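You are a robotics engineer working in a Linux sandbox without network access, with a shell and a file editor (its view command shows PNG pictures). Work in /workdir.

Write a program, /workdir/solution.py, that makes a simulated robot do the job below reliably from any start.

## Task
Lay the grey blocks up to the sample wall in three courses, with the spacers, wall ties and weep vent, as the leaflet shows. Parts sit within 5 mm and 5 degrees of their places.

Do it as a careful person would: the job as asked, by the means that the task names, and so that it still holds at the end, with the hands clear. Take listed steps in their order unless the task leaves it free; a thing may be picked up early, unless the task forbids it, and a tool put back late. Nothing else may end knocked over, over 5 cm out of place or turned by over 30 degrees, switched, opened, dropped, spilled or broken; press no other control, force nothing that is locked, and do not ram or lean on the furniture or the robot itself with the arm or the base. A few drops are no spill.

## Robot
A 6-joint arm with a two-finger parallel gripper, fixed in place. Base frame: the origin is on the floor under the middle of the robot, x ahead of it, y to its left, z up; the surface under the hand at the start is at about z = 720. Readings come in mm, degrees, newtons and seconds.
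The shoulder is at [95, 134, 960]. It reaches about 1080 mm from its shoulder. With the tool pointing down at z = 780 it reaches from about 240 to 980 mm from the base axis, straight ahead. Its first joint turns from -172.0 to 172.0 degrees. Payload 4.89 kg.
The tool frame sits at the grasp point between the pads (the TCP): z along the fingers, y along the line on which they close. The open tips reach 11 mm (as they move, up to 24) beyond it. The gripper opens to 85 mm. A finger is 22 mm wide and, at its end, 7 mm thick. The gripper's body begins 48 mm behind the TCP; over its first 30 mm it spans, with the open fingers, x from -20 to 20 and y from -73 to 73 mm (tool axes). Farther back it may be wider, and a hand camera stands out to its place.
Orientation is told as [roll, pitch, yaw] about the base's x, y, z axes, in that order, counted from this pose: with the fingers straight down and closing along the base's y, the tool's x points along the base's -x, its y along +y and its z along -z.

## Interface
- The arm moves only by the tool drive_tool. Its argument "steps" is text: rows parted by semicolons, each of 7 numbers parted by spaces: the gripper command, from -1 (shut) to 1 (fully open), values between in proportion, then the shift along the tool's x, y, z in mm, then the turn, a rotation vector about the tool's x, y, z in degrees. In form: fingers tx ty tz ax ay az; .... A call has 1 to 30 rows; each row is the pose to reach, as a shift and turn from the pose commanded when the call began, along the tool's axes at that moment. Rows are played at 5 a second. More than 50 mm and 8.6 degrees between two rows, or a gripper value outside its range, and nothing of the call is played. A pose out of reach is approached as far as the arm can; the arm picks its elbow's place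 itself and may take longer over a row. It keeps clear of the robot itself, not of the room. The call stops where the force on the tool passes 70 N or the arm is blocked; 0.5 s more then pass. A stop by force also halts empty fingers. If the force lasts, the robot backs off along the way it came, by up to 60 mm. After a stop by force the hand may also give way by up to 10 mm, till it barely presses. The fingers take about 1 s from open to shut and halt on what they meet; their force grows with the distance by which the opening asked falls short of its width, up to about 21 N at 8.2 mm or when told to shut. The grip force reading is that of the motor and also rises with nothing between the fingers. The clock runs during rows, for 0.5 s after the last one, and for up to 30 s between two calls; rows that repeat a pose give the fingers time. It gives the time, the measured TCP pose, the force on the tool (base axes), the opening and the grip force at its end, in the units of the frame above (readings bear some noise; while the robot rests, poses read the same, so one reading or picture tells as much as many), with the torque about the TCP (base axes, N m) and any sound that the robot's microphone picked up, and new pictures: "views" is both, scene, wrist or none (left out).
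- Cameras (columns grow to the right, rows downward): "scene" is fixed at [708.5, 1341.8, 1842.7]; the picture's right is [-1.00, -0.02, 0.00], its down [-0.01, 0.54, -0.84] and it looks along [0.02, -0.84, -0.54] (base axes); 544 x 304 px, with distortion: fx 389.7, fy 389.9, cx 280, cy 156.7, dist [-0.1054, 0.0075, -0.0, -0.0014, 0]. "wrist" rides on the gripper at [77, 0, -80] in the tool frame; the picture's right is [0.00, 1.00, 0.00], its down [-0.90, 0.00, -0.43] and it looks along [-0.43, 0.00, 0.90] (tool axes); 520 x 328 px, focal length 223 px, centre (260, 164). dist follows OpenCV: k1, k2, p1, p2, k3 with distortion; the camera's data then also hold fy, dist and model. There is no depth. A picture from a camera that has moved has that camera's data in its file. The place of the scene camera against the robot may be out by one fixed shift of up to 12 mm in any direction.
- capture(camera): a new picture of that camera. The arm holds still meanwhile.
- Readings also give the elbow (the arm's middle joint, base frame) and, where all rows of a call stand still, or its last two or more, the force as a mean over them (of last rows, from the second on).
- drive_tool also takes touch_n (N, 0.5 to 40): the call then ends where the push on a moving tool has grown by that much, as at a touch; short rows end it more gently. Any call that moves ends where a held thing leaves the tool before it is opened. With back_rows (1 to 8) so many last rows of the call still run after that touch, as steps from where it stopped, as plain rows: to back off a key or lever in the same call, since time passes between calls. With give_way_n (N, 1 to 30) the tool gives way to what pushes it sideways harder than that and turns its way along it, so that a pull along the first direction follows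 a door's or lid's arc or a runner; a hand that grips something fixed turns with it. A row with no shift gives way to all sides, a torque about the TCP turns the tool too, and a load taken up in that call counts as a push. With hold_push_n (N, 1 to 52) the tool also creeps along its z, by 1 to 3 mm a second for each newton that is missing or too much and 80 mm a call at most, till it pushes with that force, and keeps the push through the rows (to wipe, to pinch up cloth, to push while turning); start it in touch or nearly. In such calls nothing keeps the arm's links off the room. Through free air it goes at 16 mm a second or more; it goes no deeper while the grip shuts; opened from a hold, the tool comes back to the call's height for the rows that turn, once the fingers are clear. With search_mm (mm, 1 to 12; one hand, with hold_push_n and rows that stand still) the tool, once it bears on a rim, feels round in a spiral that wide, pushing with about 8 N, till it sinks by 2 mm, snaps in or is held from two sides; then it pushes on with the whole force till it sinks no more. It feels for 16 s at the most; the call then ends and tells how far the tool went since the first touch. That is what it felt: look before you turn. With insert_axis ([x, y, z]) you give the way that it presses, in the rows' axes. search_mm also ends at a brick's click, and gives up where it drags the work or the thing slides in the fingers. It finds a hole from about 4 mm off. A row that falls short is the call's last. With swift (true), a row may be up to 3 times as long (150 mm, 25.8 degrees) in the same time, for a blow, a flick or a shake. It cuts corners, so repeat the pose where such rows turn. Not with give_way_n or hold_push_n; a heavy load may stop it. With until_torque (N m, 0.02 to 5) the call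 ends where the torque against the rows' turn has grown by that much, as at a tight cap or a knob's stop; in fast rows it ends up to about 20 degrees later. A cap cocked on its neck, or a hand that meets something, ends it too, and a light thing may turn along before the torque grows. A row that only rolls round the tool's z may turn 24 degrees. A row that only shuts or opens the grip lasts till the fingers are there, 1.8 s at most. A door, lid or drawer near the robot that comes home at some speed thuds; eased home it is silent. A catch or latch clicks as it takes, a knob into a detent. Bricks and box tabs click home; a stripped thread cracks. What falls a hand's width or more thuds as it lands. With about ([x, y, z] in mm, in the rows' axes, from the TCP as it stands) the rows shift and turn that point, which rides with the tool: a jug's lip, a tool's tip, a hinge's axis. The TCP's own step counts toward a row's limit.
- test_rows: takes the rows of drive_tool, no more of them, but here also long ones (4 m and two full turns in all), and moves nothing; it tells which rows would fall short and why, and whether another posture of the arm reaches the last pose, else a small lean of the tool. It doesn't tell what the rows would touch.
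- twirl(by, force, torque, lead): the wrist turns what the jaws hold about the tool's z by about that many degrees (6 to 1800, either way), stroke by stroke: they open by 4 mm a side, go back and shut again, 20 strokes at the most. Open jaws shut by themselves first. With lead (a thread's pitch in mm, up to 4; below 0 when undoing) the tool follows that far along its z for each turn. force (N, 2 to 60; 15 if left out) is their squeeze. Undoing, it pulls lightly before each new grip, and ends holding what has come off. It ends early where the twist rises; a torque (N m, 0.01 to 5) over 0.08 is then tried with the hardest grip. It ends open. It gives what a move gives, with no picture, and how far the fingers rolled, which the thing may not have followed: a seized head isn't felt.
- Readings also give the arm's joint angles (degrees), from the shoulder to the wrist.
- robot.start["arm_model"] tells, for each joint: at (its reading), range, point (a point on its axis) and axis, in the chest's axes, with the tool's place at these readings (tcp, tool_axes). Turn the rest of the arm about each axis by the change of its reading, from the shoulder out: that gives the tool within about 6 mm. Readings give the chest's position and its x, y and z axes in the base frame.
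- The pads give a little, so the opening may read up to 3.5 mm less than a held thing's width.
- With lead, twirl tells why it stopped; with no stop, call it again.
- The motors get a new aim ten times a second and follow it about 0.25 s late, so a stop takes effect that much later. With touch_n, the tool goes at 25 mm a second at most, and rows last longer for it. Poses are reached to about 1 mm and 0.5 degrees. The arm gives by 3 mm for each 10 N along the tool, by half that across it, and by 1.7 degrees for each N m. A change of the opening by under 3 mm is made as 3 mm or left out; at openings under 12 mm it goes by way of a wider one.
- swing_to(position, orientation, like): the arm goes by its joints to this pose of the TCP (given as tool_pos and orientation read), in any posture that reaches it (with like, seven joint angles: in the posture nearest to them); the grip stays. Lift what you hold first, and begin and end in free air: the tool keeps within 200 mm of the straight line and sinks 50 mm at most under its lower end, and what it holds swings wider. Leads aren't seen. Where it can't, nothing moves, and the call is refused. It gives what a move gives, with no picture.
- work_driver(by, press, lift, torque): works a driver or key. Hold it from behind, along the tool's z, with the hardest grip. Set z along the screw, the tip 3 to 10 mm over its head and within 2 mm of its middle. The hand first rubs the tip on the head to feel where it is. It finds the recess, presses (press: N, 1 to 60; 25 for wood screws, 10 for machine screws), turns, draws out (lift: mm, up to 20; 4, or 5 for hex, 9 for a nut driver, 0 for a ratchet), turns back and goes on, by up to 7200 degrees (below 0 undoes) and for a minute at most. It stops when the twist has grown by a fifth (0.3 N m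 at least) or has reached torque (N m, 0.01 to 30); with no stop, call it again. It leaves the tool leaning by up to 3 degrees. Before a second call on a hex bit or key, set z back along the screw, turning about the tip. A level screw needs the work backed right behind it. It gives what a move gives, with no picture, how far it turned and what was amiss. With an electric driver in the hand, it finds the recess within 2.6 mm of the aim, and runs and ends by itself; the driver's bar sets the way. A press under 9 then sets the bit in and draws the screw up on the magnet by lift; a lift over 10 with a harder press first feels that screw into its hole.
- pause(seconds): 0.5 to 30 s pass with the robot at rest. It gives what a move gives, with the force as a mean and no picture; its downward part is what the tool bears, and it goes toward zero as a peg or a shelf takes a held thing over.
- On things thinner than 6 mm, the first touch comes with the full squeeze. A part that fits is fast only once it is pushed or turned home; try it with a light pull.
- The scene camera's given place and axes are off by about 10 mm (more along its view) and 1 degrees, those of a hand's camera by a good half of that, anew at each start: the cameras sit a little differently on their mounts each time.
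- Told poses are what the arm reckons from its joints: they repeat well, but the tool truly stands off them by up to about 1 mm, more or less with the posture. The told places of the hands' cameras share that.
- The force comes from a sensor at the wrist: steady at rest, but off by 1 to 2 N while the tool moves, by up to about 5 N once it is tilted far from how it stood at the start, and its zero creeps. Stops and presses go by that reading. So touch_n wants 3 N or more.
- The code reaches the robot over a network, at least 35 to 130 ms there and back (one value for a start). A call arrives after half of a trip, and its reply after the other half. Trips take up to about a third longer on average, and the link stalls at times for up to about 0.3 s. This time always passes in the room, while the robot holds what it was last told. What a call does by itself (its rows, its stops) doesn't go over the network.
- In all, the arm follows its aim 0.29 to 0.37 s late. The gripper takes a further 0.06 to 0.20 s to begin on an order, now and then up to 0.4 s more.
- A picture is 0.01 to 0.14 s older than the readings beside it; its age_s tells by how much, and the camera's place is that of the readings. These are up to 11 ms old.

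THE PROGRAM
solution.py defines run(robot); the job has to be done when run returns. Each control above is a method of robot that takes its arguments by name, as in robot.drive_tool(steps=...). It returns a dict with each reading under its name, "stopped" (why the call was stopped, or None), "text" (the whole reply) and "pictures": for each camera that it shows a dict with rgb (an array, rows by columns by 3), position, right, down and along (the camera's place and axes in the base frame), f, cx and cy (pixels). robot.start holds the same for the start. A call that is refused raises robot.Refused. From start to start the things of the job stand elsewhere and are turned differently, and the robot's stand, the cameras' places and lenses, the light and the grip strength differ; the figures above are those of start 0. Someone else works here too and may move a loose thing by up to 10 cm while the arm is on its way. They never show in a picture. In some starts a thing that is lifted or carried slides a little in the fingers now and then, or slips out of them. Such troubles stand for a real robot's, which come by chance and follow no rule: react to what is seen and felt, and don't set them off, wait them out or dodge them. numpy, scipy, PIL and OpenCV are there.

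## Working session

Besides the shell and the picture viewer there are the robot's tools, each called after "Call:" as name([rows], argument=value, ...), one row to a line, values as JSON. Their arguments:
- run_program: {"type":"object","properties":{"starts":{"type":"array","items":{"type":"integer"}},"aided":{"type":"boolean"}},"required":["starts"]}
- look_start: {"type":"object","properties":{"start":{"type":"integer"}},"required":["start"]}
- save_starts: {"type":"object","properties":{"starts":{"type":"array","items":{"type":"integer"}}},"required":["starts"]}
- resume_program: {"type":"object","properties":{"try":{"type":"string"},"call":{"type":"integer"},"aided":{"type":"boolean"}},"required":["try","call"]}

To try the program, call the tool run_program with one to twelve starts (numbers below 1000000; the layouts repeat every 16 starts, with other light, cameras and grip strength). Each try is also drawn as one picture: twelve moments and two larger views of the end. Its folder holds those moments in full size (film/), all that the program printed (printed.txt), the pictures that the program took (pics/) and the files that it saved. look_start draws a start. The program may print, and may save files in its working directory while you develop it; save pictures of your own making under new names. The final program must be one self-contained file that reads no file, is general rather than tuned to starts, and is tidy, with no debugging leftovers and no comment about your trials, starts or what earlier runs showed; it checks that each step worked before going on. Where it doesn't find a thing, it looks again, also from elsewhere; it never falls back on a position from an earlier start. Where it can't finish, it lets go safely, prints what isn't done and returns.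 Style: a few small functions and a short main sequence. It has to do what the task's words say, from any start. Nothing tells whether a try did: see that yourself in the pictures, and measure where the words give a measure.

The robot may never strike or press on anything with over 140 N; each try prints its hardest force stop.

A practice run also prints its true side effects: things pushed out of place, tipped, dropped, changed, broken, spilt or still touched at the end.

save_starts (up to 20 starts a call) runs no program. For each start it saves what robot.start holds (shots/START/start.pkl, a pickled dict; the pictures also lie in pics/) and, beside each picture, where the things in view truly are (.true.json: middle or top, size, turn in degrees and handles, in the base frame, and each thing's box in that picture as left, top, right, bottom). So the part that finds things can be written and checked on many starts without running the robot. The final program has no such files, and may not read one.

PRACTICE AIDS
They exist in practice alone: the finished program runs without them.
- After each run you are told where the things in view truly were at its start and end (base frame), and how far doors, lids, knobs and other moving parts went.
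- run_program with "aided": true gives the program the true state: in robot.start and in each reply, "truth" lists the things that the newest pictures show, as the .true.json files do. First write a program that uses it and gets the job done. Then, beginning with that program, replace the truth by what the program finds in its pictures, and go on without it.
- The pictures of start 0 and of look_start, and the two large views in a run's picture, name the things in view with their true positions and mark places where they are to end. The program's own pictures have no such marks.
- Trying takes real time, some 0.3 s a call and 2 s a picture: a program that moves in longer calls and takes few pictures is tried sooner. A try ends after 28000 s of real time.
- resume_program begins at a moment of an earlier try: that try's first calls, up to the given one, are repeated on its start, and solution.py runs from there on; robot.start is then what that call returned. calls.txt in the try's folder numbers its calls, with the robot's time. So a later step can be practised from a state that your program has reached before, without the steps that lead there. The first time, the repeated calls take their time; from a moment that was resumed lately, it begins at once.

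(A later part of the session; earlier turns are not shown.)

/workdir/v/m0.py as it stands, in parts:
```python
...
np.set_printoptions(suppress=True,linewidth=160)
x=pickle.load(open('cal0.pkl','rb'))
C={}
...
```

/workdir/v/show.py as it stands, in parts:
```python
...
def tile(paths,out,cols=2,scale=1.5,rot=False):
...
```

View /workdir/v/a.png

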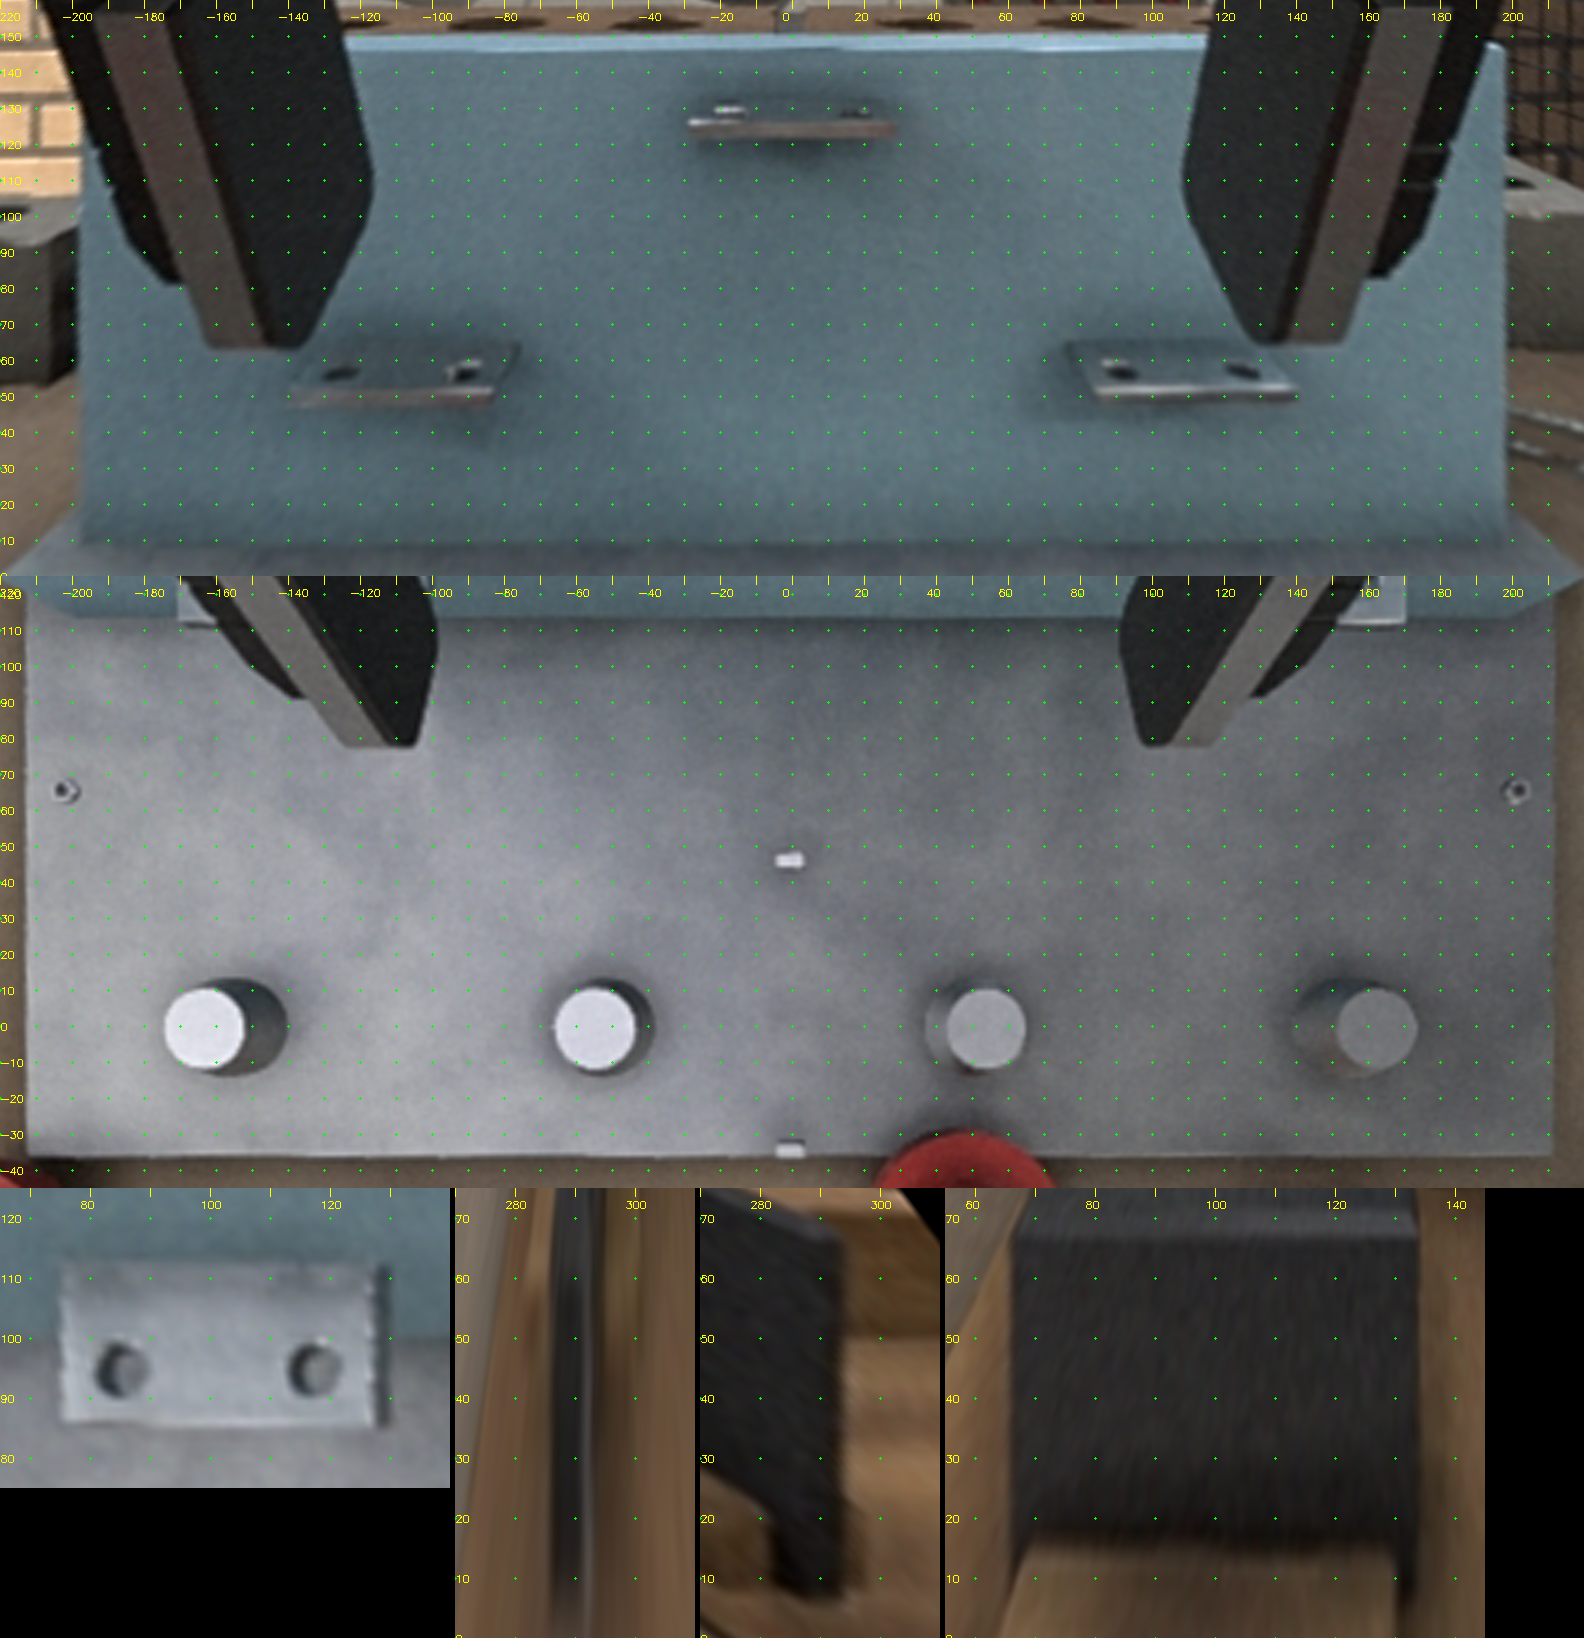

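View /workdir/v/b.png

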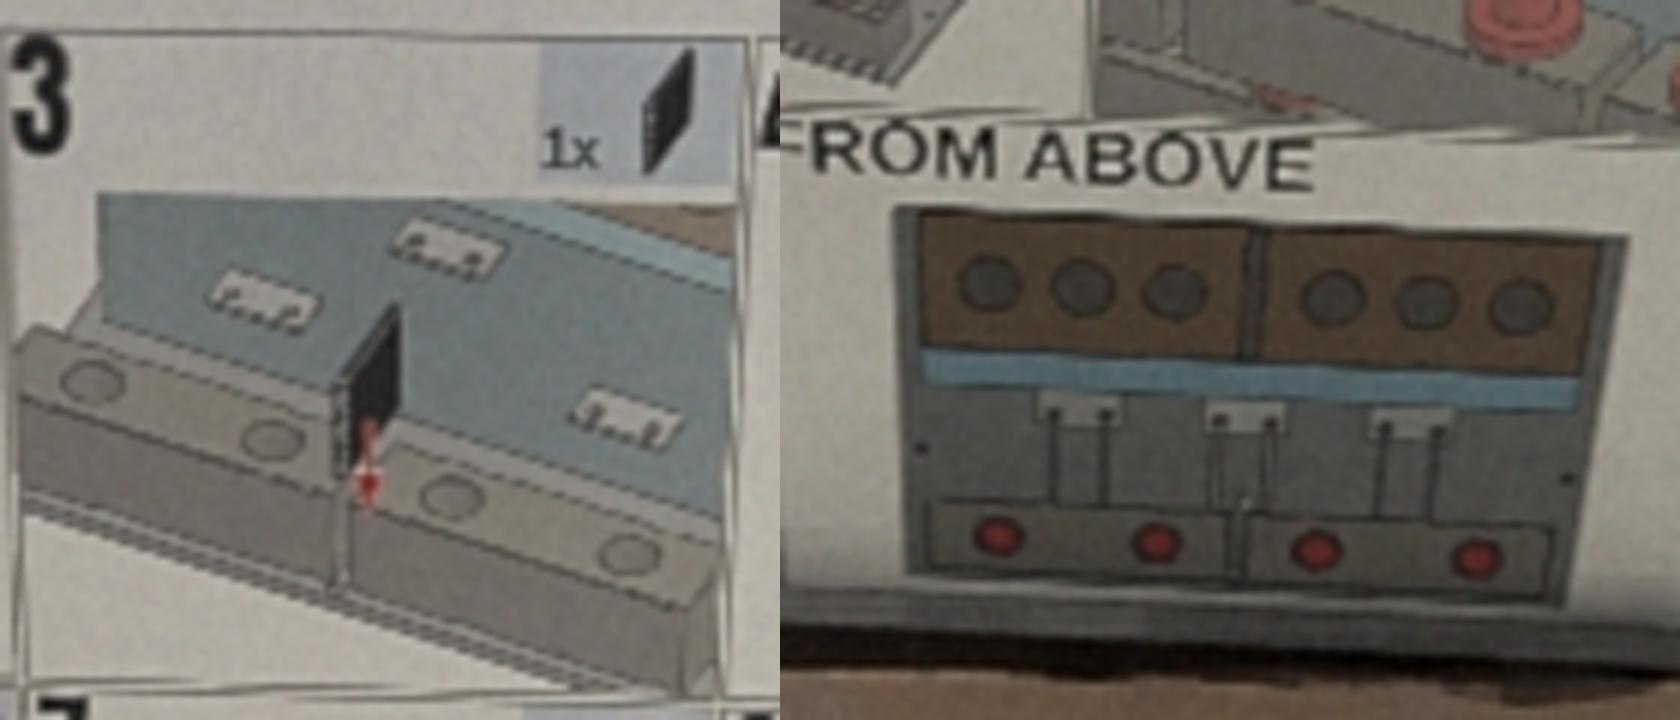

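View /workdir/v/scene1.png

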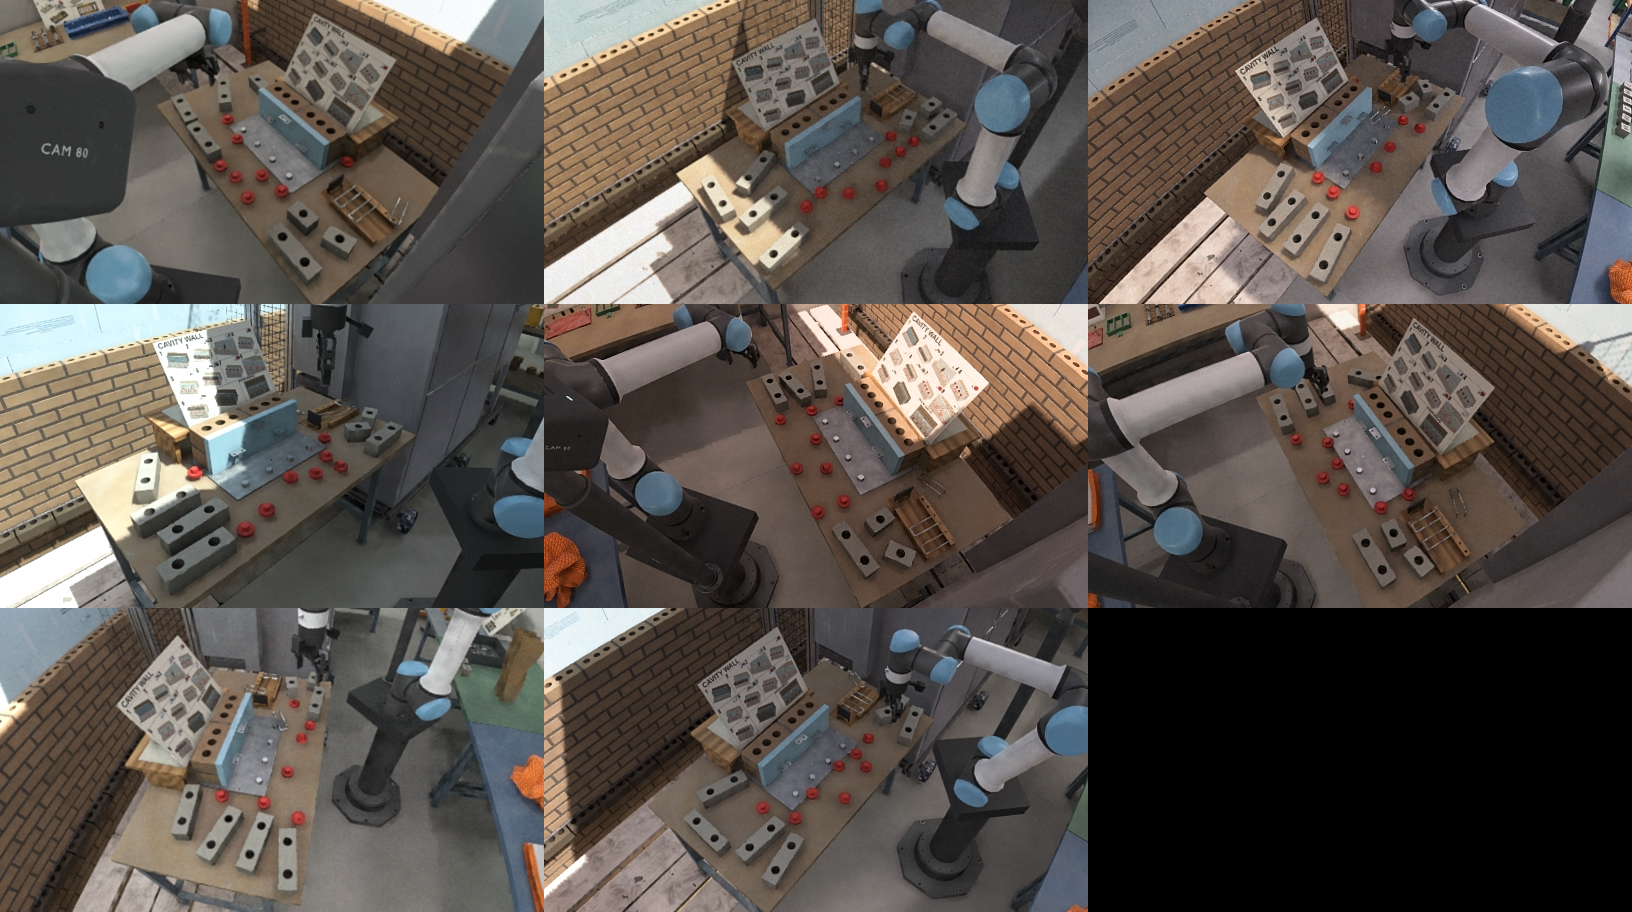

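```bash
mkdir -p /workdir/src && cd /workdir/src && cat > a_geom.py <<'EOF'
"""Builds the block leaf of a cavity wall, step by step as the leaflet shows.

Poses are 4 x 4 matrices in the base frame, in mm. The wall's frame lies on the bench top under the
middle of the row of pegs: x runs along the wall, y towards the sample wall, z up.
"""
import itertools

import cv2
import numpy as np
from scipy.ndimage import maximum_filter
from scipy.optimize import least_squares
from scipy.spatial.transform import Rotation

BENCH_Z = 720.0
PLATE = 8.0
BLOCK_WIDTH, BLOCK_HEIGHT, JOINT = 56.0, 57.15, 9.5
COURSE = BLOCK_HEIGHT + JOINT
PITCH = 101.6
HOLE_RADIUS = 14.0
PEGS = PITCH * np.array([-1.5, -0.5, 0.5, 1.5])
BRICK_HOLES = np.array([[x, 183.8, 142.0] for x in (-156.6, -101.6, -46.6, 46.6, 101.6, 156.6)])
BRICK_HOLE_RADIUS = 17.0
BRACKETS = np.array([[-PITCH, 94.7, PLATE + BLOCK_HEIGHT], [PITCH, 94.7, PLATE + BLOCK_HEIGHT],
                     [0.0, 94.7, PLATE + BLOCK_HEIGHT + COURSE]])
TIE_LENGTH, TIE_HALF_WIDTH, TIE_HOOK, WIRE = 107.0, 16.0, 30.5, 2.4
VENT_SIZE = np.array([68.0, 7.0, 62.5])
FULL_OPEN = 85.0
UP = np.array([0.0, 0.0, 1.0])
DOWNWARD = np.diag([-1.0, 1.0, -1.0])


class Trouble(Exception):
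    """A step that did not work."""


# ---------------------------------------------------------------- geometry

def frame(rotation, position):
    T = np.eye(4)
    T[:3, :3], T[:3, 3] = rotation, position
    return T


def shift(x=0.0, y=0.0, z=0.0):
    return frame(np.eye(3), (x, y, z))


def turn(x=0.0, y=0.0, z=0.0):
    """A turn by a rotation vector, in degrees."""
    return frame(cv2.Rodrigues(np.radians([x, y, z]).astype(float))[0], 0)


def nudge(six):
    return shift(*six[:3]) @ turn(*six[3:6])


def inverse(T):
    return frame(T[:3, :3].T, -T[:3, :3].T @ T[:3, 3])


def apply(T, points):
    return np.asarray(points, float) @ T[:3, :3].T + T[:3, 3]


def unit(v):
    return v / (np.linalg.norm(v, axis=-1, keepdims=True) + 1e-12)


def rotation_vector(T):
    return Rotation.from_matrix(T[:3, :3]).as_rotvec(degrees=True)


def gap(A, B):
    """Distance and angle between two poses."""
    return np.linalg.norm(A[:3, 3] - B[:3, 3]), np.linalg.norm(rotation_vector(inverse(A) @ B))


def heading(T):
    return np.degrees(np.arctan2(T[1, 0], T[0, 0]))


def tilt(T):
    return np.degrees(np.arccos(np.clip(abs(T[2, 2]), 0, 1)))


def circle(count):
    angle = np.linspace(0, 2 * np.pi, count, endpoint=False)
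    return np.c_[np.cos(angle), np.sin(angle), 0 * angle]


def box(x, y, z, T=np.eye(4)):
    """A box as (pose of its middle, half sizes), from its three ranges in the frame T."""
    low, high = np.array([x, y, z], float).T
    return T @ shift(*(low + high) / 2), abs(high - low) / 2


def moved(T, boxes):
    return [(T @ middle, half) for middle, half in boxes]


def corners(one_box):
    middle, half = one_box
    return apply(middle, half * np.array(list(itertools.product((-1, 1), repeat=3))))


def in_box_frames(points, boxes):
    middles = np.array([middle for middle, _ in boxes])
    local = (points[None] - middles[:, None, :3, 3]) @ middles[:, :3, :3]
    return local, np.array([half for _, half in boxes])[:, None]


def distance_to(boxes, points):
    """Signed distance from each point to the nearest box."""
    local, half = in_box_frames(points, boxes)
    out = abs(local) - half
    return (np.linalg.norm(np.maximum(out, 0), axis=2) + np.minimum(out.max(2), 0)).min(0)


def hidden_by(boxes, points, eye):
    """Which points have a box between them and the eye."""
    if not boxes or not len(points):
        return np.zeros(len(points), bool)
    start, half = in_box_frames(points + 3 * unit(eye - points), boxes)
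    ray = in_box_frames(eye[None], boxes)[0] - start + 1e-9
    a, b = (-half - start) / ray, (half - start) / ray
    enter, leave = np.minimum(a, b).max(2), np.maximum(a, b).min(2)
    return (np.maximum(enter, 0) < np.minimum(leave, 1)).any(0)

EOF
cat > b_arm.py <<'EOF'

# ---------------------------------------------------------------- the arm

def tip_reach(opening):
    """How far the fingertips stand beyond the TCP; the linkage pushes them out as they shut."""
    return np.sqrt(57.5 ** 2 - (opening / 2 - 5.7) ** 2) - 33.0


def finger_boxes(opening, margin=0.0):
    tip, inner, m = tip_reach(opening), opening / 2, margin
    return [box((-w - m, w + m), (side * (inner - m), side * (inner + thick + m)), (tip - back, tip - front + m))
            for side in (-1, 1) for w, thick, front, back in ((11, 7, 0, 38), (11, 13, 12, 45), (20, 31, 40, 90))]


def hand_balls(opening):
    """Balls (x, y, z, radius) in the tool's frame that cover the fingers, the body and the camera."""
    tip, inner = tip_reach(opening), opening / 2
    layers = [(0, 7, 11), (6, 7.5, 11), (12, 9, 11), (20, 11, 11), (30, 13, 11), (38, 15, 13), (47, 30, 16),
              (60, 31, 20), (75, 31, 20)]
    fingers = [(x * wide, side * (inner + y * thick), tip - back, 0) for back, thick, wide in layers
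               for side in (-1, 1) for x in (-1, 0, 1) for y in (0, 1)]
    body = [(0, y, -68, 21) for y in (-20, 0, 20)] + [(0, y, -90, 18) for y in (-45, 45)]
    body += [(0, 0, z, 42) for z in range(-105, -280, -25)]
    camera = [(85, y, -96, 22) for y in (-10, 10)] + [(55, 0, -125, 20)]
    return np.array(fingers + body + camera, float)


class Arm:
    """Kinematics and straight moves."""

    def __init__(self, robot):
        self.robot, self.reply, self.asked = robot, robot.start, FULL_OPEN
        model = robot.start["arm_model"]
        point, side = np.array(model["point"]), np.array(model["axis"][1])
        self.shoulder = point[0] + robot.start["chest position"]
        flat = point - np.outer((point - point[0]) @ side, side)
        self.upper, self.fore = np.linalg.norm(flat[3] - flat[1]), np.linalg.norm(flat[4] - flat[3])
        self.offset = (point[5] - point[0]) @ side
        self.wrist = abs((point[6] - point[5]) @ model["axis"][5])
        self.hand = abs((model["tcp"] - point[5]) @ model["axis"][6])

    @property
    def tool(self):
        rotation = Rotation.from_euler("xyz", self.reply["orientation"], degrees=True).as_matrix()
        return frame(rotation @ DOWNWARD, self.reply["tool_pos"])

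    @property
    def opening(self):
        return self.reply["opening"]

    def wrist_axes(self, position, along):
        """The wrist's centre, the axis of the elbow and the axis of the fifth joint."""
        centre = position - self.hand * along
        x, y, _ = centre - self.shoulder
        swing = np.arctan2(y, x) - np.arcsin(min(1, self.offset / np.hypot(x, y)))
        side = np.array([-np.sin(swing), np.cos(swing), 0])
        return centre, side, unit(np.cross(along, side))

    def roll(self, T):
        """The angle of the last joint."""
        fifth = self.wrist_axes(T[:3, 3], T[:3, 2])[2]
        return np.degrees(np.arctan2(fifth @ T[:3, 1], -fifth @ T[:3, 0]))

    def rolled(self, position, along, roll):
        fifth = self.wrist_axes(position, along)[2]
        return frame(np.c_[-fifth, np.cross(fifth, along), along], position) @ turn(z=roll)

    def link_balls(self, T):
        """Balls that cover the forearm and the wrist with the tool at T; None if T is out of reach."""
        centre, side, fifth = self.wrist_axes(T[:3, 3], T[:3, 2])
        fourth = centre - self.wrist * fifth
        span = fourth - self.offset * side - self.shoulder
        length, ahead = np.linalg.norm(span), np.cross(side, UP)
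        if not 230 < length < self.upper + self.fore - 4 or span @ ahead < 60 \
                or abs(self.roll(T)) > 170 or abs(side @ T[:3, 2]) > 0.94:
            return None
        along = (self.upper ** 2 - self.fore ** 2 + length ** 2) / (2 * length)
        elbow = self.shoulder + unit(span) * along + unit(np.cross(span, side)) * np.sqrt(self.upper ** 2 - along ** 2)
        end = self.shoulder + span
        links = [(elbow, end, 52, 10), (end - 20 * side, fourth, 45, 5), (fourth - 20 * fifth, centre, 45, 4)]
        return np.vstack([np.c_[np.linspace(a, b, n), np.full(n, radius)] for a, b, radius, n in links])

    def path(self, start, goal, step=45.0, angle=8.0):
        """Poses on a straight way that starts and ends gently and keeps the last joint in its range."""
        rolls = self.roll(start), self.roll(goal)

        def at(s):
            position, along = (1 - s) * start[:3, [3, 2]].T + s * goal[:3, [3, 2]].T
            return self.rolled(position, unit(along), (1 - s) * rolls[0] + s * rolls[1])
        marks = np.linspace(0, 1, 13)
        probe = [at(s) for s in marks]
        cost = np.cumsum([0] + [max(np.divide(gap(a, b), (step, angle))) + 1e-6 for a, b in zip(probe, probe[1:])])
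        rows = int(np.ceil(cost[-1]))
        speeds = [0.5] + [1] * (rows - 1) + [0.5] if rows > 1 else [1]
        return [at(s) for s in np.interp(np.cumsum(speeds) / sum(speeds) * cost[-1], cost, marks)]

    def play(self, poses, **options):
        """Drives through the poses; gives the reason if the robot stopped short."""
        for first in range(0, len(poses), 30):
            here, fingers = inverse(self.tool), 2 * self.asked / FULL_OPEN - 1
            steps = [here @ T for T in poses[first:first + 30]]
            rows = [" ".join(f"{v:.3f}" for v in (fingers, *T[:3, 3], *rotation_vector(T))) for T in steps]
            self.reply = self.robot.drive_tool(steps="; ".join(rows), **options)
            if self.reply["stopped"]:
                return self.reply["stopped"]
        return None

    def set_fingers(self, opening):
        self.asked = float(np.clip(opening, 0, FULL_OPEN))
        self.play([self.tool] * 2)

EOF
cat > c_view.py <<'EOF'

# ---------------------------------------------------------------- pictures

class View:
    """A picture of the hand's camera. `mount` is the correction of the camera's told pose, shared by all views."""

    def __init__(self, picture, tool, opening, mount):
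        self.rgb = cv2.GaussianBlur(picture["rgb"].astype(np.float32), (0, 0), 0.6)
        self.told = frame(np.c_[picture["right"], picture["down"], picture["along"]], picture["position"])
        self.focal, self.centre = picture["f"], np.array([picture["cx"], picture["cy"]]) - 0.5
        self.tool, self.opening, self.mount = tool, opening, mount

    @property
    def camera(self):
        return self.told @ nudge(self.mount)

    @property
    def eye(self):
        return self.camera[:3, 3]

    def project(self, points):
        local = apply(inverse(self.camera), points)
        return local[..., :2] / np.maximum(local[..., 2:], 1) * self.focal + self.centre

    def without_fingers(self, image, margin=2.0):
        """A copy of a picture-sized array with NaN where the fingers are."""
        mask = np.zeros(image.shape[:2], np.uint8)
        for finger in moved(self.tool, finger_boxes(self.opening, margin)):
            cv2.fillConvexPoly(mask, cv2.convexHull(self.project(corners(finger)).astype(np.int32)), 1)
        image = image.astype(np.float32)
        image[mask > 0] = np.nan
        return image

    def look_up(self, image, points):
        return sample(image, self.project(points))

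    @property
    def brightness(self):
        return np.log(self.rgb.mean(2) + 10)

    @property
    def blueness(self):
        return np.log((self.rgb[..., 2] + 10) / (self.rgb[..., 0] + 10))

    @property
    def redness(self):
        return np.log((self.rgb[..., 0] + 10) / (self.rgb[..., 1] + 10))


def sample(image, pixels):
    """The image's values at an array of (column, row) places; NaN outside."""
    flat = pixels.reshape(-1, 2).astype(np.float32)
    rows = np.resize(flat, (len(flat) // 1024 + 1, 1024, 2))
    values = cv2.remap(image, rows, None, cv2.INTER_LINEAR, borderValue=(np.nan,) * 4)
    return values.reshape(-1, *image.shape[2:])[:len(flat)].reshape(*pixels.shape[:-1], *image.shape[2:])


def level_grid(T, x, y, z, step):
    """A grid of points on a level plane of the frame T."""
    xs, ys = np.meshgrid(np.arange(x[0], x[1], step), np.arange(y[0], y[1], step))
    return apply(T, np.stack([xs, ys, np.full(xs.shape, z)], -1))


def mean_of(maps, axis=0, prior=1e-6):
    """The mean of what is not NaN; `prior` counts as that many more zeros."""
    return np.nansum(maps, axis) / (np.isfinite(maps).sum(axis) + prior)


def peaks(score, size, least):
    """Indices of the local maxima, best first."""
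    found = np.argwhere((score == maximum_filter(score, size)) & (score > least))
    return [tuple(index) for index in sorted(found, key=lambda index: -score[tuple(index)])]


def hole_score(view, grid, radius, step):
    """How much darker than its rim, all round, a disc at each grid point is."""
    flat = view.look_up(view.without_fingers(view.brightness), grid)

    def offset(by):
        move = np.float32([[1, 0, by[0] / step], [0, 1, by[1] / step]])
        return cv2.warpAffine(flat, move, flat.shape[::-1], borderValue=np.nan)
    rims = np.array([offset(d * (radius + 5)) - offset(d * (radius - 5)) for d in circle(12)])
    score = np.minimum(np.sort(rims, 0)[:3].mean(0), rims.min(0) + 0.15) + 0 * rims.sum(0)
    return np.where(unit(view.eye - grid)[..., 2] > 0.45, np.clip(score, 0, 1), np.nan)


def segment(a, b, face_a, face_b, spacing=6.0):
    """Edge samples as rows of (point, tangent, the normals of the two faces that meet there)."""
    a, b = np.array(a, float), np.array(b, float)
    count = max(2, int(np.linalg.norm(b - a) / spacing))
    points = a + np.outer((np.arange(count) + 0.5) / count, b - a)
    return np.hstack([points, np.tile(np.r_[unit(b - a), face_a, face_b], (count, 1))])


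def ring(middle, radius, face=UP, outer=False, count=24):
    out = circle(count)
    return np.hstack([middle + radius * out, np.cross(UP, out), np.tile(face, (count, 1)),
                      out if outer else np.tile(face, (count, 1))])


def rectangle(x, y, z, spacing=6.0):
    points = [(x[0], y[0], z), (x[1], y[0], z), (x[1], y[1], z), (x[0], y[1], z)]
    return np.vstack([segment(a, b, UP, UP, spacing) for a, b in zip(points, points[1:] + points[:1])])


def find_edges(view, edges, T, blockers, reach):
    """Looks across each visible edge sample for the clearest step; gives (points, pixels, normals)."""
    points = apply(T, edges[:, :3])
    to_eye = unit(view.eye - points) @ T[:3, :3]
    seen = np.maximum((to_eye * edges[:, 6:9]).sum(1), (to_eye * edges[:, 9:12]).sum(1)) > 0.25
    seen &= ~hidden_by(blockers, points, view.eye)
    edges, points = edges[seen], points[seen]
    pixels = view.project(points)
    along = unit(view.project(points + edges[:, 3:6] @ T[:3, :3].T) - pixels)
    normals = np.c_[along[:, 1], -along[:, 0]]
    offsets = np.arange(-reach - 0.5, reach + 0.51, 0.25)
    profile = sample(view.without_fingers(view.rgb), pixels[:, None] + normals[:, None] * offsets[:, None])
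    strength = np.linalg.norm(profile[:, 4:] - profile[:, :-4], axis=2)
    whole = np.isfinite(strength).all(1)
    strength = np.nan_to_num(strength)
    best = (strength * (1 - 0.4 * (offsets[2:-2] / reach) ** 2)).argmax(1)
    around = np.take_along_axis(strength, np.clip(best[:, None] + np.arange(-3, 4), 0, strength.shape[1] - 1), 1)
    weight = np.maximum(around - 0.7 * around.max(1, keepdims=True), 0) + 1e-9
    found = offsets[2:-2][best] + 0.25 * (weight @ np.arange(-3, 4)) / weight.sum(1)
    good = whole & (around[:, 3] > 6) & (abs(found) < reach - 0.2)
    return edges[good, :3], (pixels + normals * found[:, None])[good], normals[good]


def misfit(views, matches, T):
    return np.concatenate([((view.project(apply(T, points)) - pixels) * normals).sum(1)
                           for view, (points, pixels, normals) in zip(views, matches)])


# ---------------------------------------------------------------- the sample wall

def wall_boxes():
    """The fixed things in the wall's frame: plate, pegs, board and bricks, brackets."""
    boxes = [box((-212, 212), (-36, 232), (0, PLATE)), box((-198.5, 198.5), (113, 138), (0, 147)),
             box((-198.5, 198.5), (138, 230), (0, 142))]
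    boxes += [box((x - 11, x + 11), (-11, 11), (0, 22)) for x in PEGS]
    return boxes + [box((x - 26, x + 26), (86, 113), (z - 4, z)) for x, _, z in BRACKETS]


def wall_edges():
    edges = [ring(hole, BRICK_HOLE_RADIUS) for hole in BRICK_HOLES]
    edges += [ring((x, 0, 22), 10.4, count=16) for x in PEGS]
    edges += [rectangle((-198.5, 198.5), (113, 138), 147, 12)]
    edges += [ring(hole + (side * TIE_HALF_WIDTH, 0, 0), 4.5, count=8) for hole in BRACKETS for side in (-1, 1)]
    return np.vstack(edges)


def spot_wall(views):
    """The wall's rough pose, from its row of brick holes beside the blue board; None if it isn't seen."""
    step, (x, y, _) = 3.0, views[0].eye
    grid = level_grid(shift(x, y, BENCH_Z), (-800, 800), (-800, 800), BRICK_HOLES[0, 2], step)
    holes = mean_of([hole_score(view, grid, BRICK_HOLE_RADIUS, step) for view in views])
    blue = mean_of([view.look_up(view.without_fingers(view.blueness), grid) for view in views]).astype(np.float32)
    near_hole = maximum_filter(np.minimum(holes, 0.4), 5).astype(np.float32)
    strips = np.array([[[u, v, 0] for u in range(-180, 181, 30)] for v in (125, 153)])
    best, best_score = None, 2.3
    for index, yaw in itertools.product(peaks(holes, 9, 0.15)[:25], range(0, 360, 2)):
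        for hole in BRICK_HOLES:
            T = shift(*grid[index]) @ turn(z=yaw) @ shift(*-hole)
            score = np.nansum(sample(near_hole, (apply(T, BRICK_HOLES) - grid[0, 0])[:, :2] / step))
            if score + 1 > best_score:
                board, brick = sample(blue, (apply(T, strips) - grid[0, 0])[..., :2] / step)
                score += 2.5 * np.clip(np.nan_to_num(board - brick), -0.4, 0.4).mean()
                if score > best_score:
                    best, best_score = T, score
    return best


def calibrate(views, wall, mount):
    """Fits the wall's pose and the camera's mount (changed in place) to views from several sides."""
    def placed(x):
        mount[:] = x[:6]
        return wall @ shift(*x[6:9]) @ turn(z=x[9])

    def priors(x):
        return np.r_[x[:3] / 30, x[3:6] / 3, (placed(x)[2, 3] - BENCH_Z) / 3]
    holes = []
    for view, hole in itertools.product(views, BRICK_HOLES):
        grid = level_grid(wall @ shift(*hole), (-48, 48), (-48, 48), 0, 1.0)
        score = np.nan_to_num(hole_score(view, grid, BRICK_HOLE_RADIUS, 1.0))
        if score.max() > 0.15:
            weight = np.maximum(score - 0.7 * score.max(), 0)[..., None]
            holes.append((view, hole, view.project((grid * weight).sum((0, 1)) / weight.sum())))
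    if len(holes) < 12:
        raise Trouble("the sample wall is not seen well enough")

    def hole_misfit(x):
        T = placed(x)
        return np.concatenate([view.project(apply(T, hole)) - pixel for view, hole, pixel in holes] + [3 * priors(x)])
    x = least_squares(hole_misfit, np.r_[mount, np.zeros(4)], loss="soft_l1").x
    for reach in (4, 2.5, 1.5, 1.5):
        T = placed(x)
        matches = [find_edges(view, wall_edges(), T, moved(T, wall_boxes()), reach) for view in views]
        x = least_squares(lambda x: np.r_[misfit(views, matches, placed(x)), priors(x)], x,
                          loss="cauchy", f_scale=0.4).x
    return placed(x), np.median(abs(misfit(views, matches, placed(x))))

EOF
cat > dev_survey.py <<'EOF'

import pickle
def run(robot):
    arm=Arm(robot); mount=np.zeros(6); log=[]
    def snap():
        r=robot.capture(camera='wrist'); p=r['pictures']['wrist']
        log.append((p,arm.tool,arm.opening,r.get('truth')))
        return View(p,arm.tool,arm.opening,mount)
    v0=View(robot.start['pictures']['wrist'],arm.tool,arm.opening,mount)
    log.append((robot.start['pictures']['wrist'],arm.tool,arm.opening,robot.start.get('truth')))
    cam=inverse(arm.tool)@v0.told
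    def go(T):
        p=arm.path(arm.tool,T); s=arm.play(p+p[-1:])
        if s: print('stopped',s)
    home=arm.tool
    views=[]
    for yaw in (0,-45,45):
        T=shift(*home[:2,3],1230)@turn(z=np.degrees(np.arctan2(home[1,3],home[0,3]))+yaw)@turn(y=8)@frame(DOWNWARD,0)
        go(T); views.append(snap())
        wall=spot_wall(views[-1:])
        print(yaw, None if wall is None else (wall[:3,3].round(),heading(wall)))
        if wall is not None: break
    def look(target,hd,lean,dist):
        for dh,dl in sorted(itertools.product(range(-60,61,15),range(-20,31,10)),key=lambda a:abs(a[0])/15+abs(a[1])/10):
            C=wall@shift(*target)@turn(z=hd+dh)@turn(y=-(lean+dl))@frame([[0,1,0],[1,0,0],[0,0,-1]],0)@shift(z=-dist)
            T=C@inverse(cam)
            if arm.link_balls(T) is not None and apply(inverse(wall),T[:3,3])[2]>190: break
        else: print('no view',target); return
        go(T); print(target,hd+dh,lean+dl,apply(inverse(wall),T[:3,3]).round(),round(arm.roll(T)),arm.reply['joint angles'][-1],np.round(gap(arm.tool,T),2))
        return snap()
    for a in [((0,110,100),90,10,330),((-40,100,100),20,25,260),((40,100,100),160,25,260),((0,90,100),90,40,300),((0,40,100),230,0,240),((0,60,100),-40,0,240),((0,100,100),90,5,220)]:
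        views.append(look(*a))
    views=[v for v in views if v]
    wall,err=calibrate(views,wall,mount); print('cal',mount.round(2),wall[:3,3].round(1),heading(wall),err)
    for a in [((-250,-60,0),90,10,400),((-380,20,0),130,25,420),((-330,200,0),110,30,430),((-330,100,0),170,25,400),((60,-90,0),90,0,380),
              ((320,-50,0),90,5,380),((380,60,0),0,15,380),((350,110,0),170,5,380),((370,230,0),80,15,380),((340,260,0),150,10,400)]:
        look(*a)
    pickle.dump(dict(log=log,wall=wall,mount=mount,start={k:v for k,v in robot.start.items() if k!='pictures'}),open('survey.pkl','wb'))
EOF
cat a_geom.py b_arm.py c_view.py dev_survey.py > ../solution.py; cat a_geom.py b_arm.py c_view.py > ../v/lib.py; cd ../v; cat > t1.py <<'EOF'
from lib import *
import pickle,json,glob,time
class R: pass
R.start=pickle.load(open('../shots/0/start.pkl','rb'))
arm=Arm(R); print(arm.upper,arm.fore,arm.offset,arm.wrist,arm.hand,arm.roll(arm.tool),arm.link_balls(arm.tool)[0])
mount=np.zeros(6)
v0=View(R.start['pictures']['wrist'],arm.tool,85,mount); cam=inverse(arm.tool)@v0.told
views=[]
for p in sorted(glob.glob('../runs/002_start0/pics/*_wrist.png'))+sorted(glob.glob('../runs/003_start0/pics/*_wrist.png'))[1:]:
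    d=json.load(open(p[:-3]+'json')); d['rgb']=cv2.imread(p)[...,::-1]
    v=View(d,None,85,mount); v.tool=v.told@inverse(cam); views.append(v)
t=time.time(); w=spot_wall(views[1:2]); print(w,time.time()-t)
w,e=calibrate(views,w,mount); print(w,mount,e,time.time()-t)
im=views[1].without_fingers(views[1].rgb); cv2.imwrite('a.png',cv2.resize(np.where(np.isnan(im),views[1].rgb+[0,60,0],im)[...,::-1],None,fx=1.5,fy=1.5))
EOF
python3 t1.py
```

```text
424.9627655131388 391.9144928429651 133.94612 100.08532999999996 242.09544 -14.48231278972646 [  52.65264243    2.11141857 1384.89494571   52.        ]
None 0.6809918880462646Traceback (most recent call last):
  File "/workdir/v/t1.py", line 13, in <module>
    w,e=calibrate(views,w,mount); print(w,mount,e,time.time()-t)
        ~~~~~~~~~^^^^^^^^^^^^^^^
  File "/workdir/v/lib.py", line 422, in calibrate
    grid = level_grid(wall @ shift(*hole), (-48, 48), (-48, 48), 0, 1.0)
                      ~~~~~^~~~~~~~~~~~~~
ValueError: matmul: Input operand 0 does not have enough dimensions (has 0, gufunc core with signature (n?,k),(k,m?)->(n?,m?) requires 1)
```

View /workdir/v/a.png

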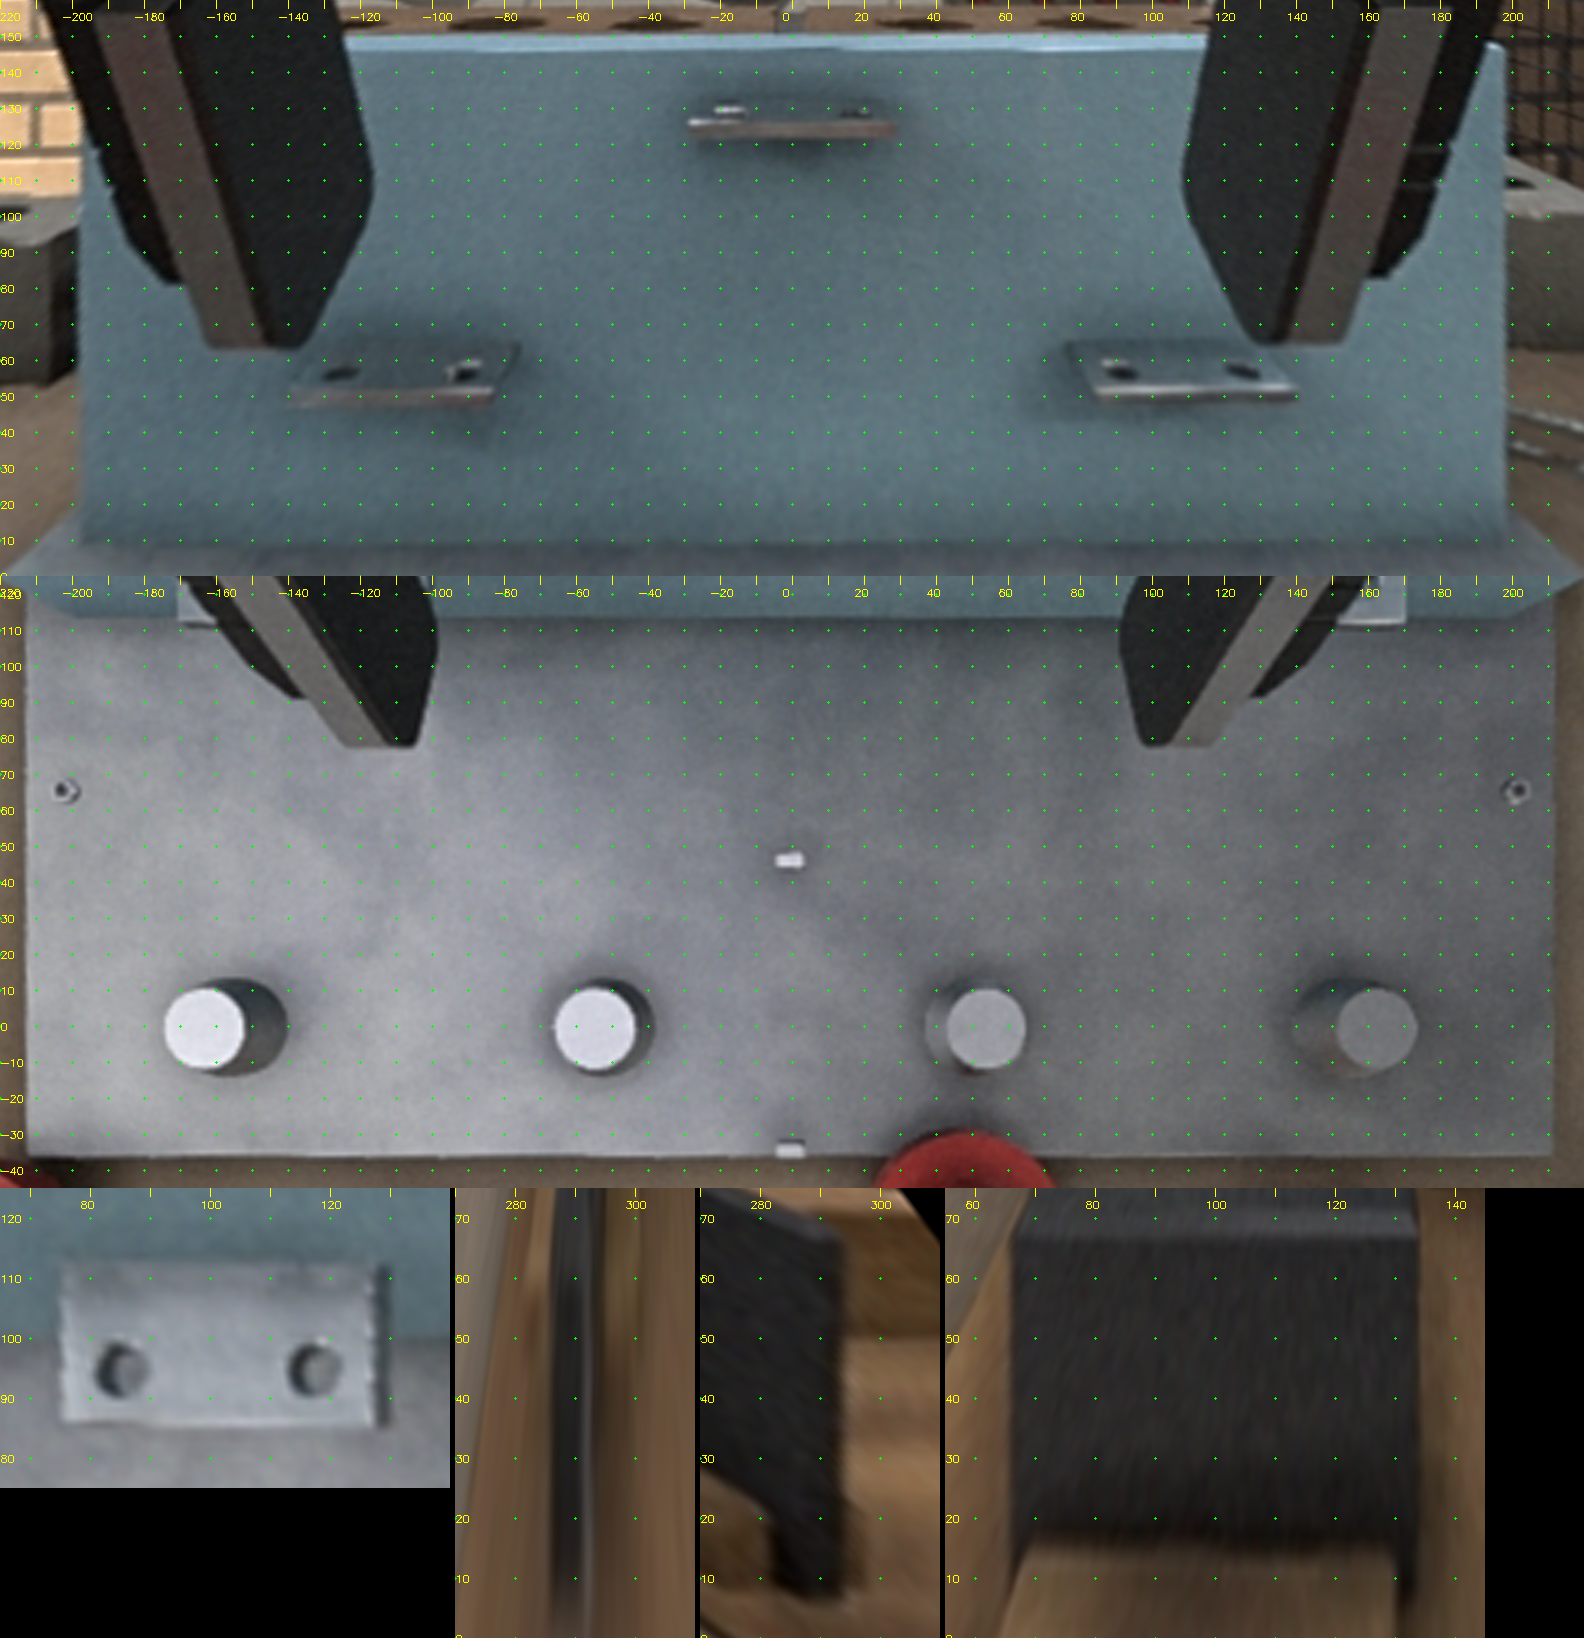

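```bash
cd /workdir/v; python3 - <<'EOF'
s=open('t1.py').read()
s=s[:s.index('t=time.time()')]+'''
v=views[1]
im=v.without_fingers(v.rgb); a=np.where(np.isnan(im),v.rgb+[0,60,0],im)[...,::-1]
grid = level_grid(shift(*v.eye[:2], BENCH_Z), (-492, 492), (-492, 492), 142, 3)
h=hole_score(v,grid,17,3); print([round(h[i],2) for i in peaks(np.nan_to_num(h),9,.1)])
cv2.imwrite('a.png',np.hstack([a,np.repeat(np.nan_to_num(h,nan=.2)[...,None]*255,3,2)]))
'''
exec(s)
EOF
```

```text
424.9627655131388 391.9144928429651 133.94612 100.08532999999996 242.09544 -14.48231278972646 [  52.65264243    2.11141857 1384.89494571   52.        ]
[np.float32(0.89), np.float32(0.84), np.float32(0.74), np.float32(0.23), np.float32(0.22), np.float32(0.2), np.float32(0.16), np.float32(0.14), np.float32(0.14), np.float32(0.13), np.float32(0.12), np.float32(0.12), np.float32(0.12), np.float32(0.11), np.float32(0.11), np.float32(0.1)][ WARN:0@0.462] global loadsave.cpp:1063 imwrite_ Unsupported depth image for selected encoder is fallbacked to CV_8U.
```

View /workdir/v/a.png

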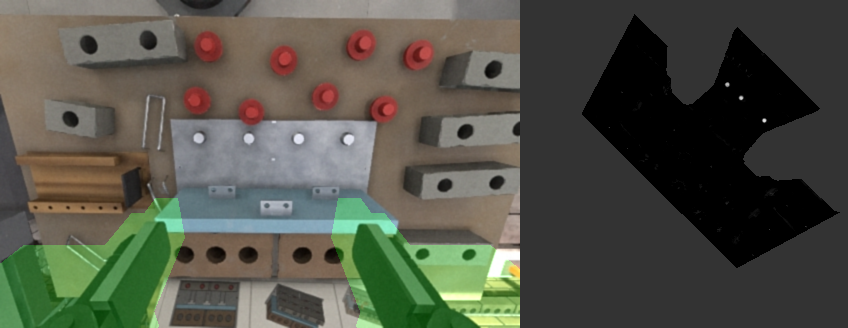

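```bash
cd /workdir/v; python3 - <<'EOF'
s=open('t1.py').read()
s=s[:s.index('t=time.time()')]+'''
np.set_printoptions(suppress=True,precision=2)
w=shift(650.5,-232.5,720)@turn(z=-135)
t=time.time();w,e=calibrate(views[1:],w,mount); print(w[:3,3],heading(w),mount,e,time.time()-t)
v=views[4]; print(inverse(v.tool)@v.camera)
S=3; im=cv2.resize(np.clip(v.rgb[190:,:,::-1]*1.8,0,255).astype(np.uint8),None,fx=S,fy=S,interpolation=cv2.INTER_CUBIC)
def line(a,b,c):
    p=(v.project(apply(v.tool,[a,b]))-[0,190]+.5)*S; cv2.line(im,tuple(p[0].astype(int)),tuple(p[1].astype(int)),c,1)
for s in (-1,1):
  for x in (-11,11):
    for y in (42.5,49.5): line((x,s*y,11),(x,s*y,-27),(0,255,0))
  for z in (11,-27):
    line((-11,s*42.5,z),(11,s*42.5,z),(0,255,255)); line((11,s*42.5,z),(11,s*49.5,z),(0,255,255))
  line((20,s*73,-48),(20,s*40,-48),(0,0,255)); line((13,s*73,-36),(13,s*42,-36),(255,0,255))
cv2.imwrite('a.png',im)
'''
exec(s)
EOF
```

```text
424.9627655131388 391.9144928429651 133.94612 100.08532999999996 242.09544 -14.48231278972646 [  52.65264243    2.11141857 1384.89494571   52.        ]Traceback (most recent call last):
  File "<stdin>", line 18, in <module>
  File "<string>", line 15, in <module>
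  File "/workdir/v/lib.py", line 428, in calibrate
    raise Trouble("the sample wall is not seen well enough")
lib.Trouble: the sample wall is not seen well enough
```

View /workdir/v/a.png

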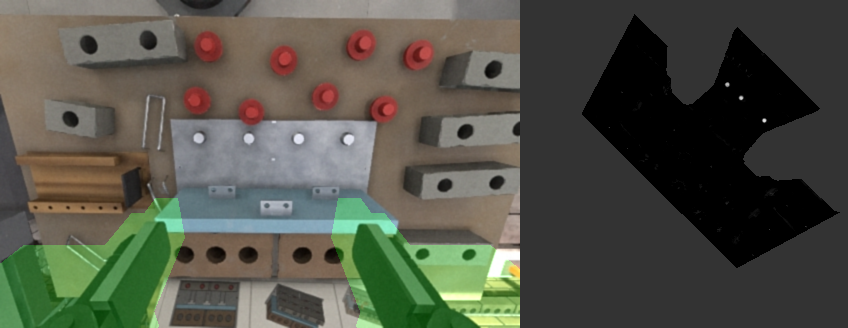

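```bash
cd /workdir/v; cat > t2.py <<'EOF'
s=open('t1.py').read()
exec(s[:s.index('t=time.time()')])
np.set_printoptions(suppress=True,precision=2)
x=pickle.load(open('cal0.pkl','rb')); mount[:]=x[:6]
v=views[4]; v.centre=np.array([260,164])+x[7:9]; print(inverse(v.tool)@v.camera)
S=3; im=cv2.resize(np.clip(v.rgb[190:,:,::-1]*1.8,0,255).astype(np.uint8),None,fx=S,fy=S,interpolation=cv2.INTER_CUBIC)
def line(a,b,c):
    p=(v.project(apply(v.tool,[a,b]))-[0,190]+.5)*S; cv2.line(im,tuple(p[0].astype(int)),tuple(p[1].astype(int)),c,1)
for s in (-1,1):
  for x in (-11,11):
    for y in (42.5,49.5): line((x,s*y,11),(x,s*y,-27),(0,255,0))
  for z in (11,-27):
    line((-11,s*42.5,z),(11,s*42.5,z),(0,255,255)); line((11,s*42.5,z),(11,s*49.5,z),(0,255,255))
  line((20,s*73,-48),(20,s*40,-48),(0,0,255)); line((13,s*73,-36),(13,s*42,-36),(255,0,255))
cv2.imwrite('a.png',im)
EOF
python3 t2.py
```

```text
424.9627655131388 391.9144928429651 133.94612 100.08532999999996 242.09544 -14.48231278972646 [  52.65264243    2.11141857 1384.89494571   52.        ]
[[  0.01  -0.9   -0.43  73.97]
 [  1.     0.01  -0.     0.34]
 [  0.01  -0.43   0.9  -67.91]
 [  0.     0.     0.     1.  ]]
```

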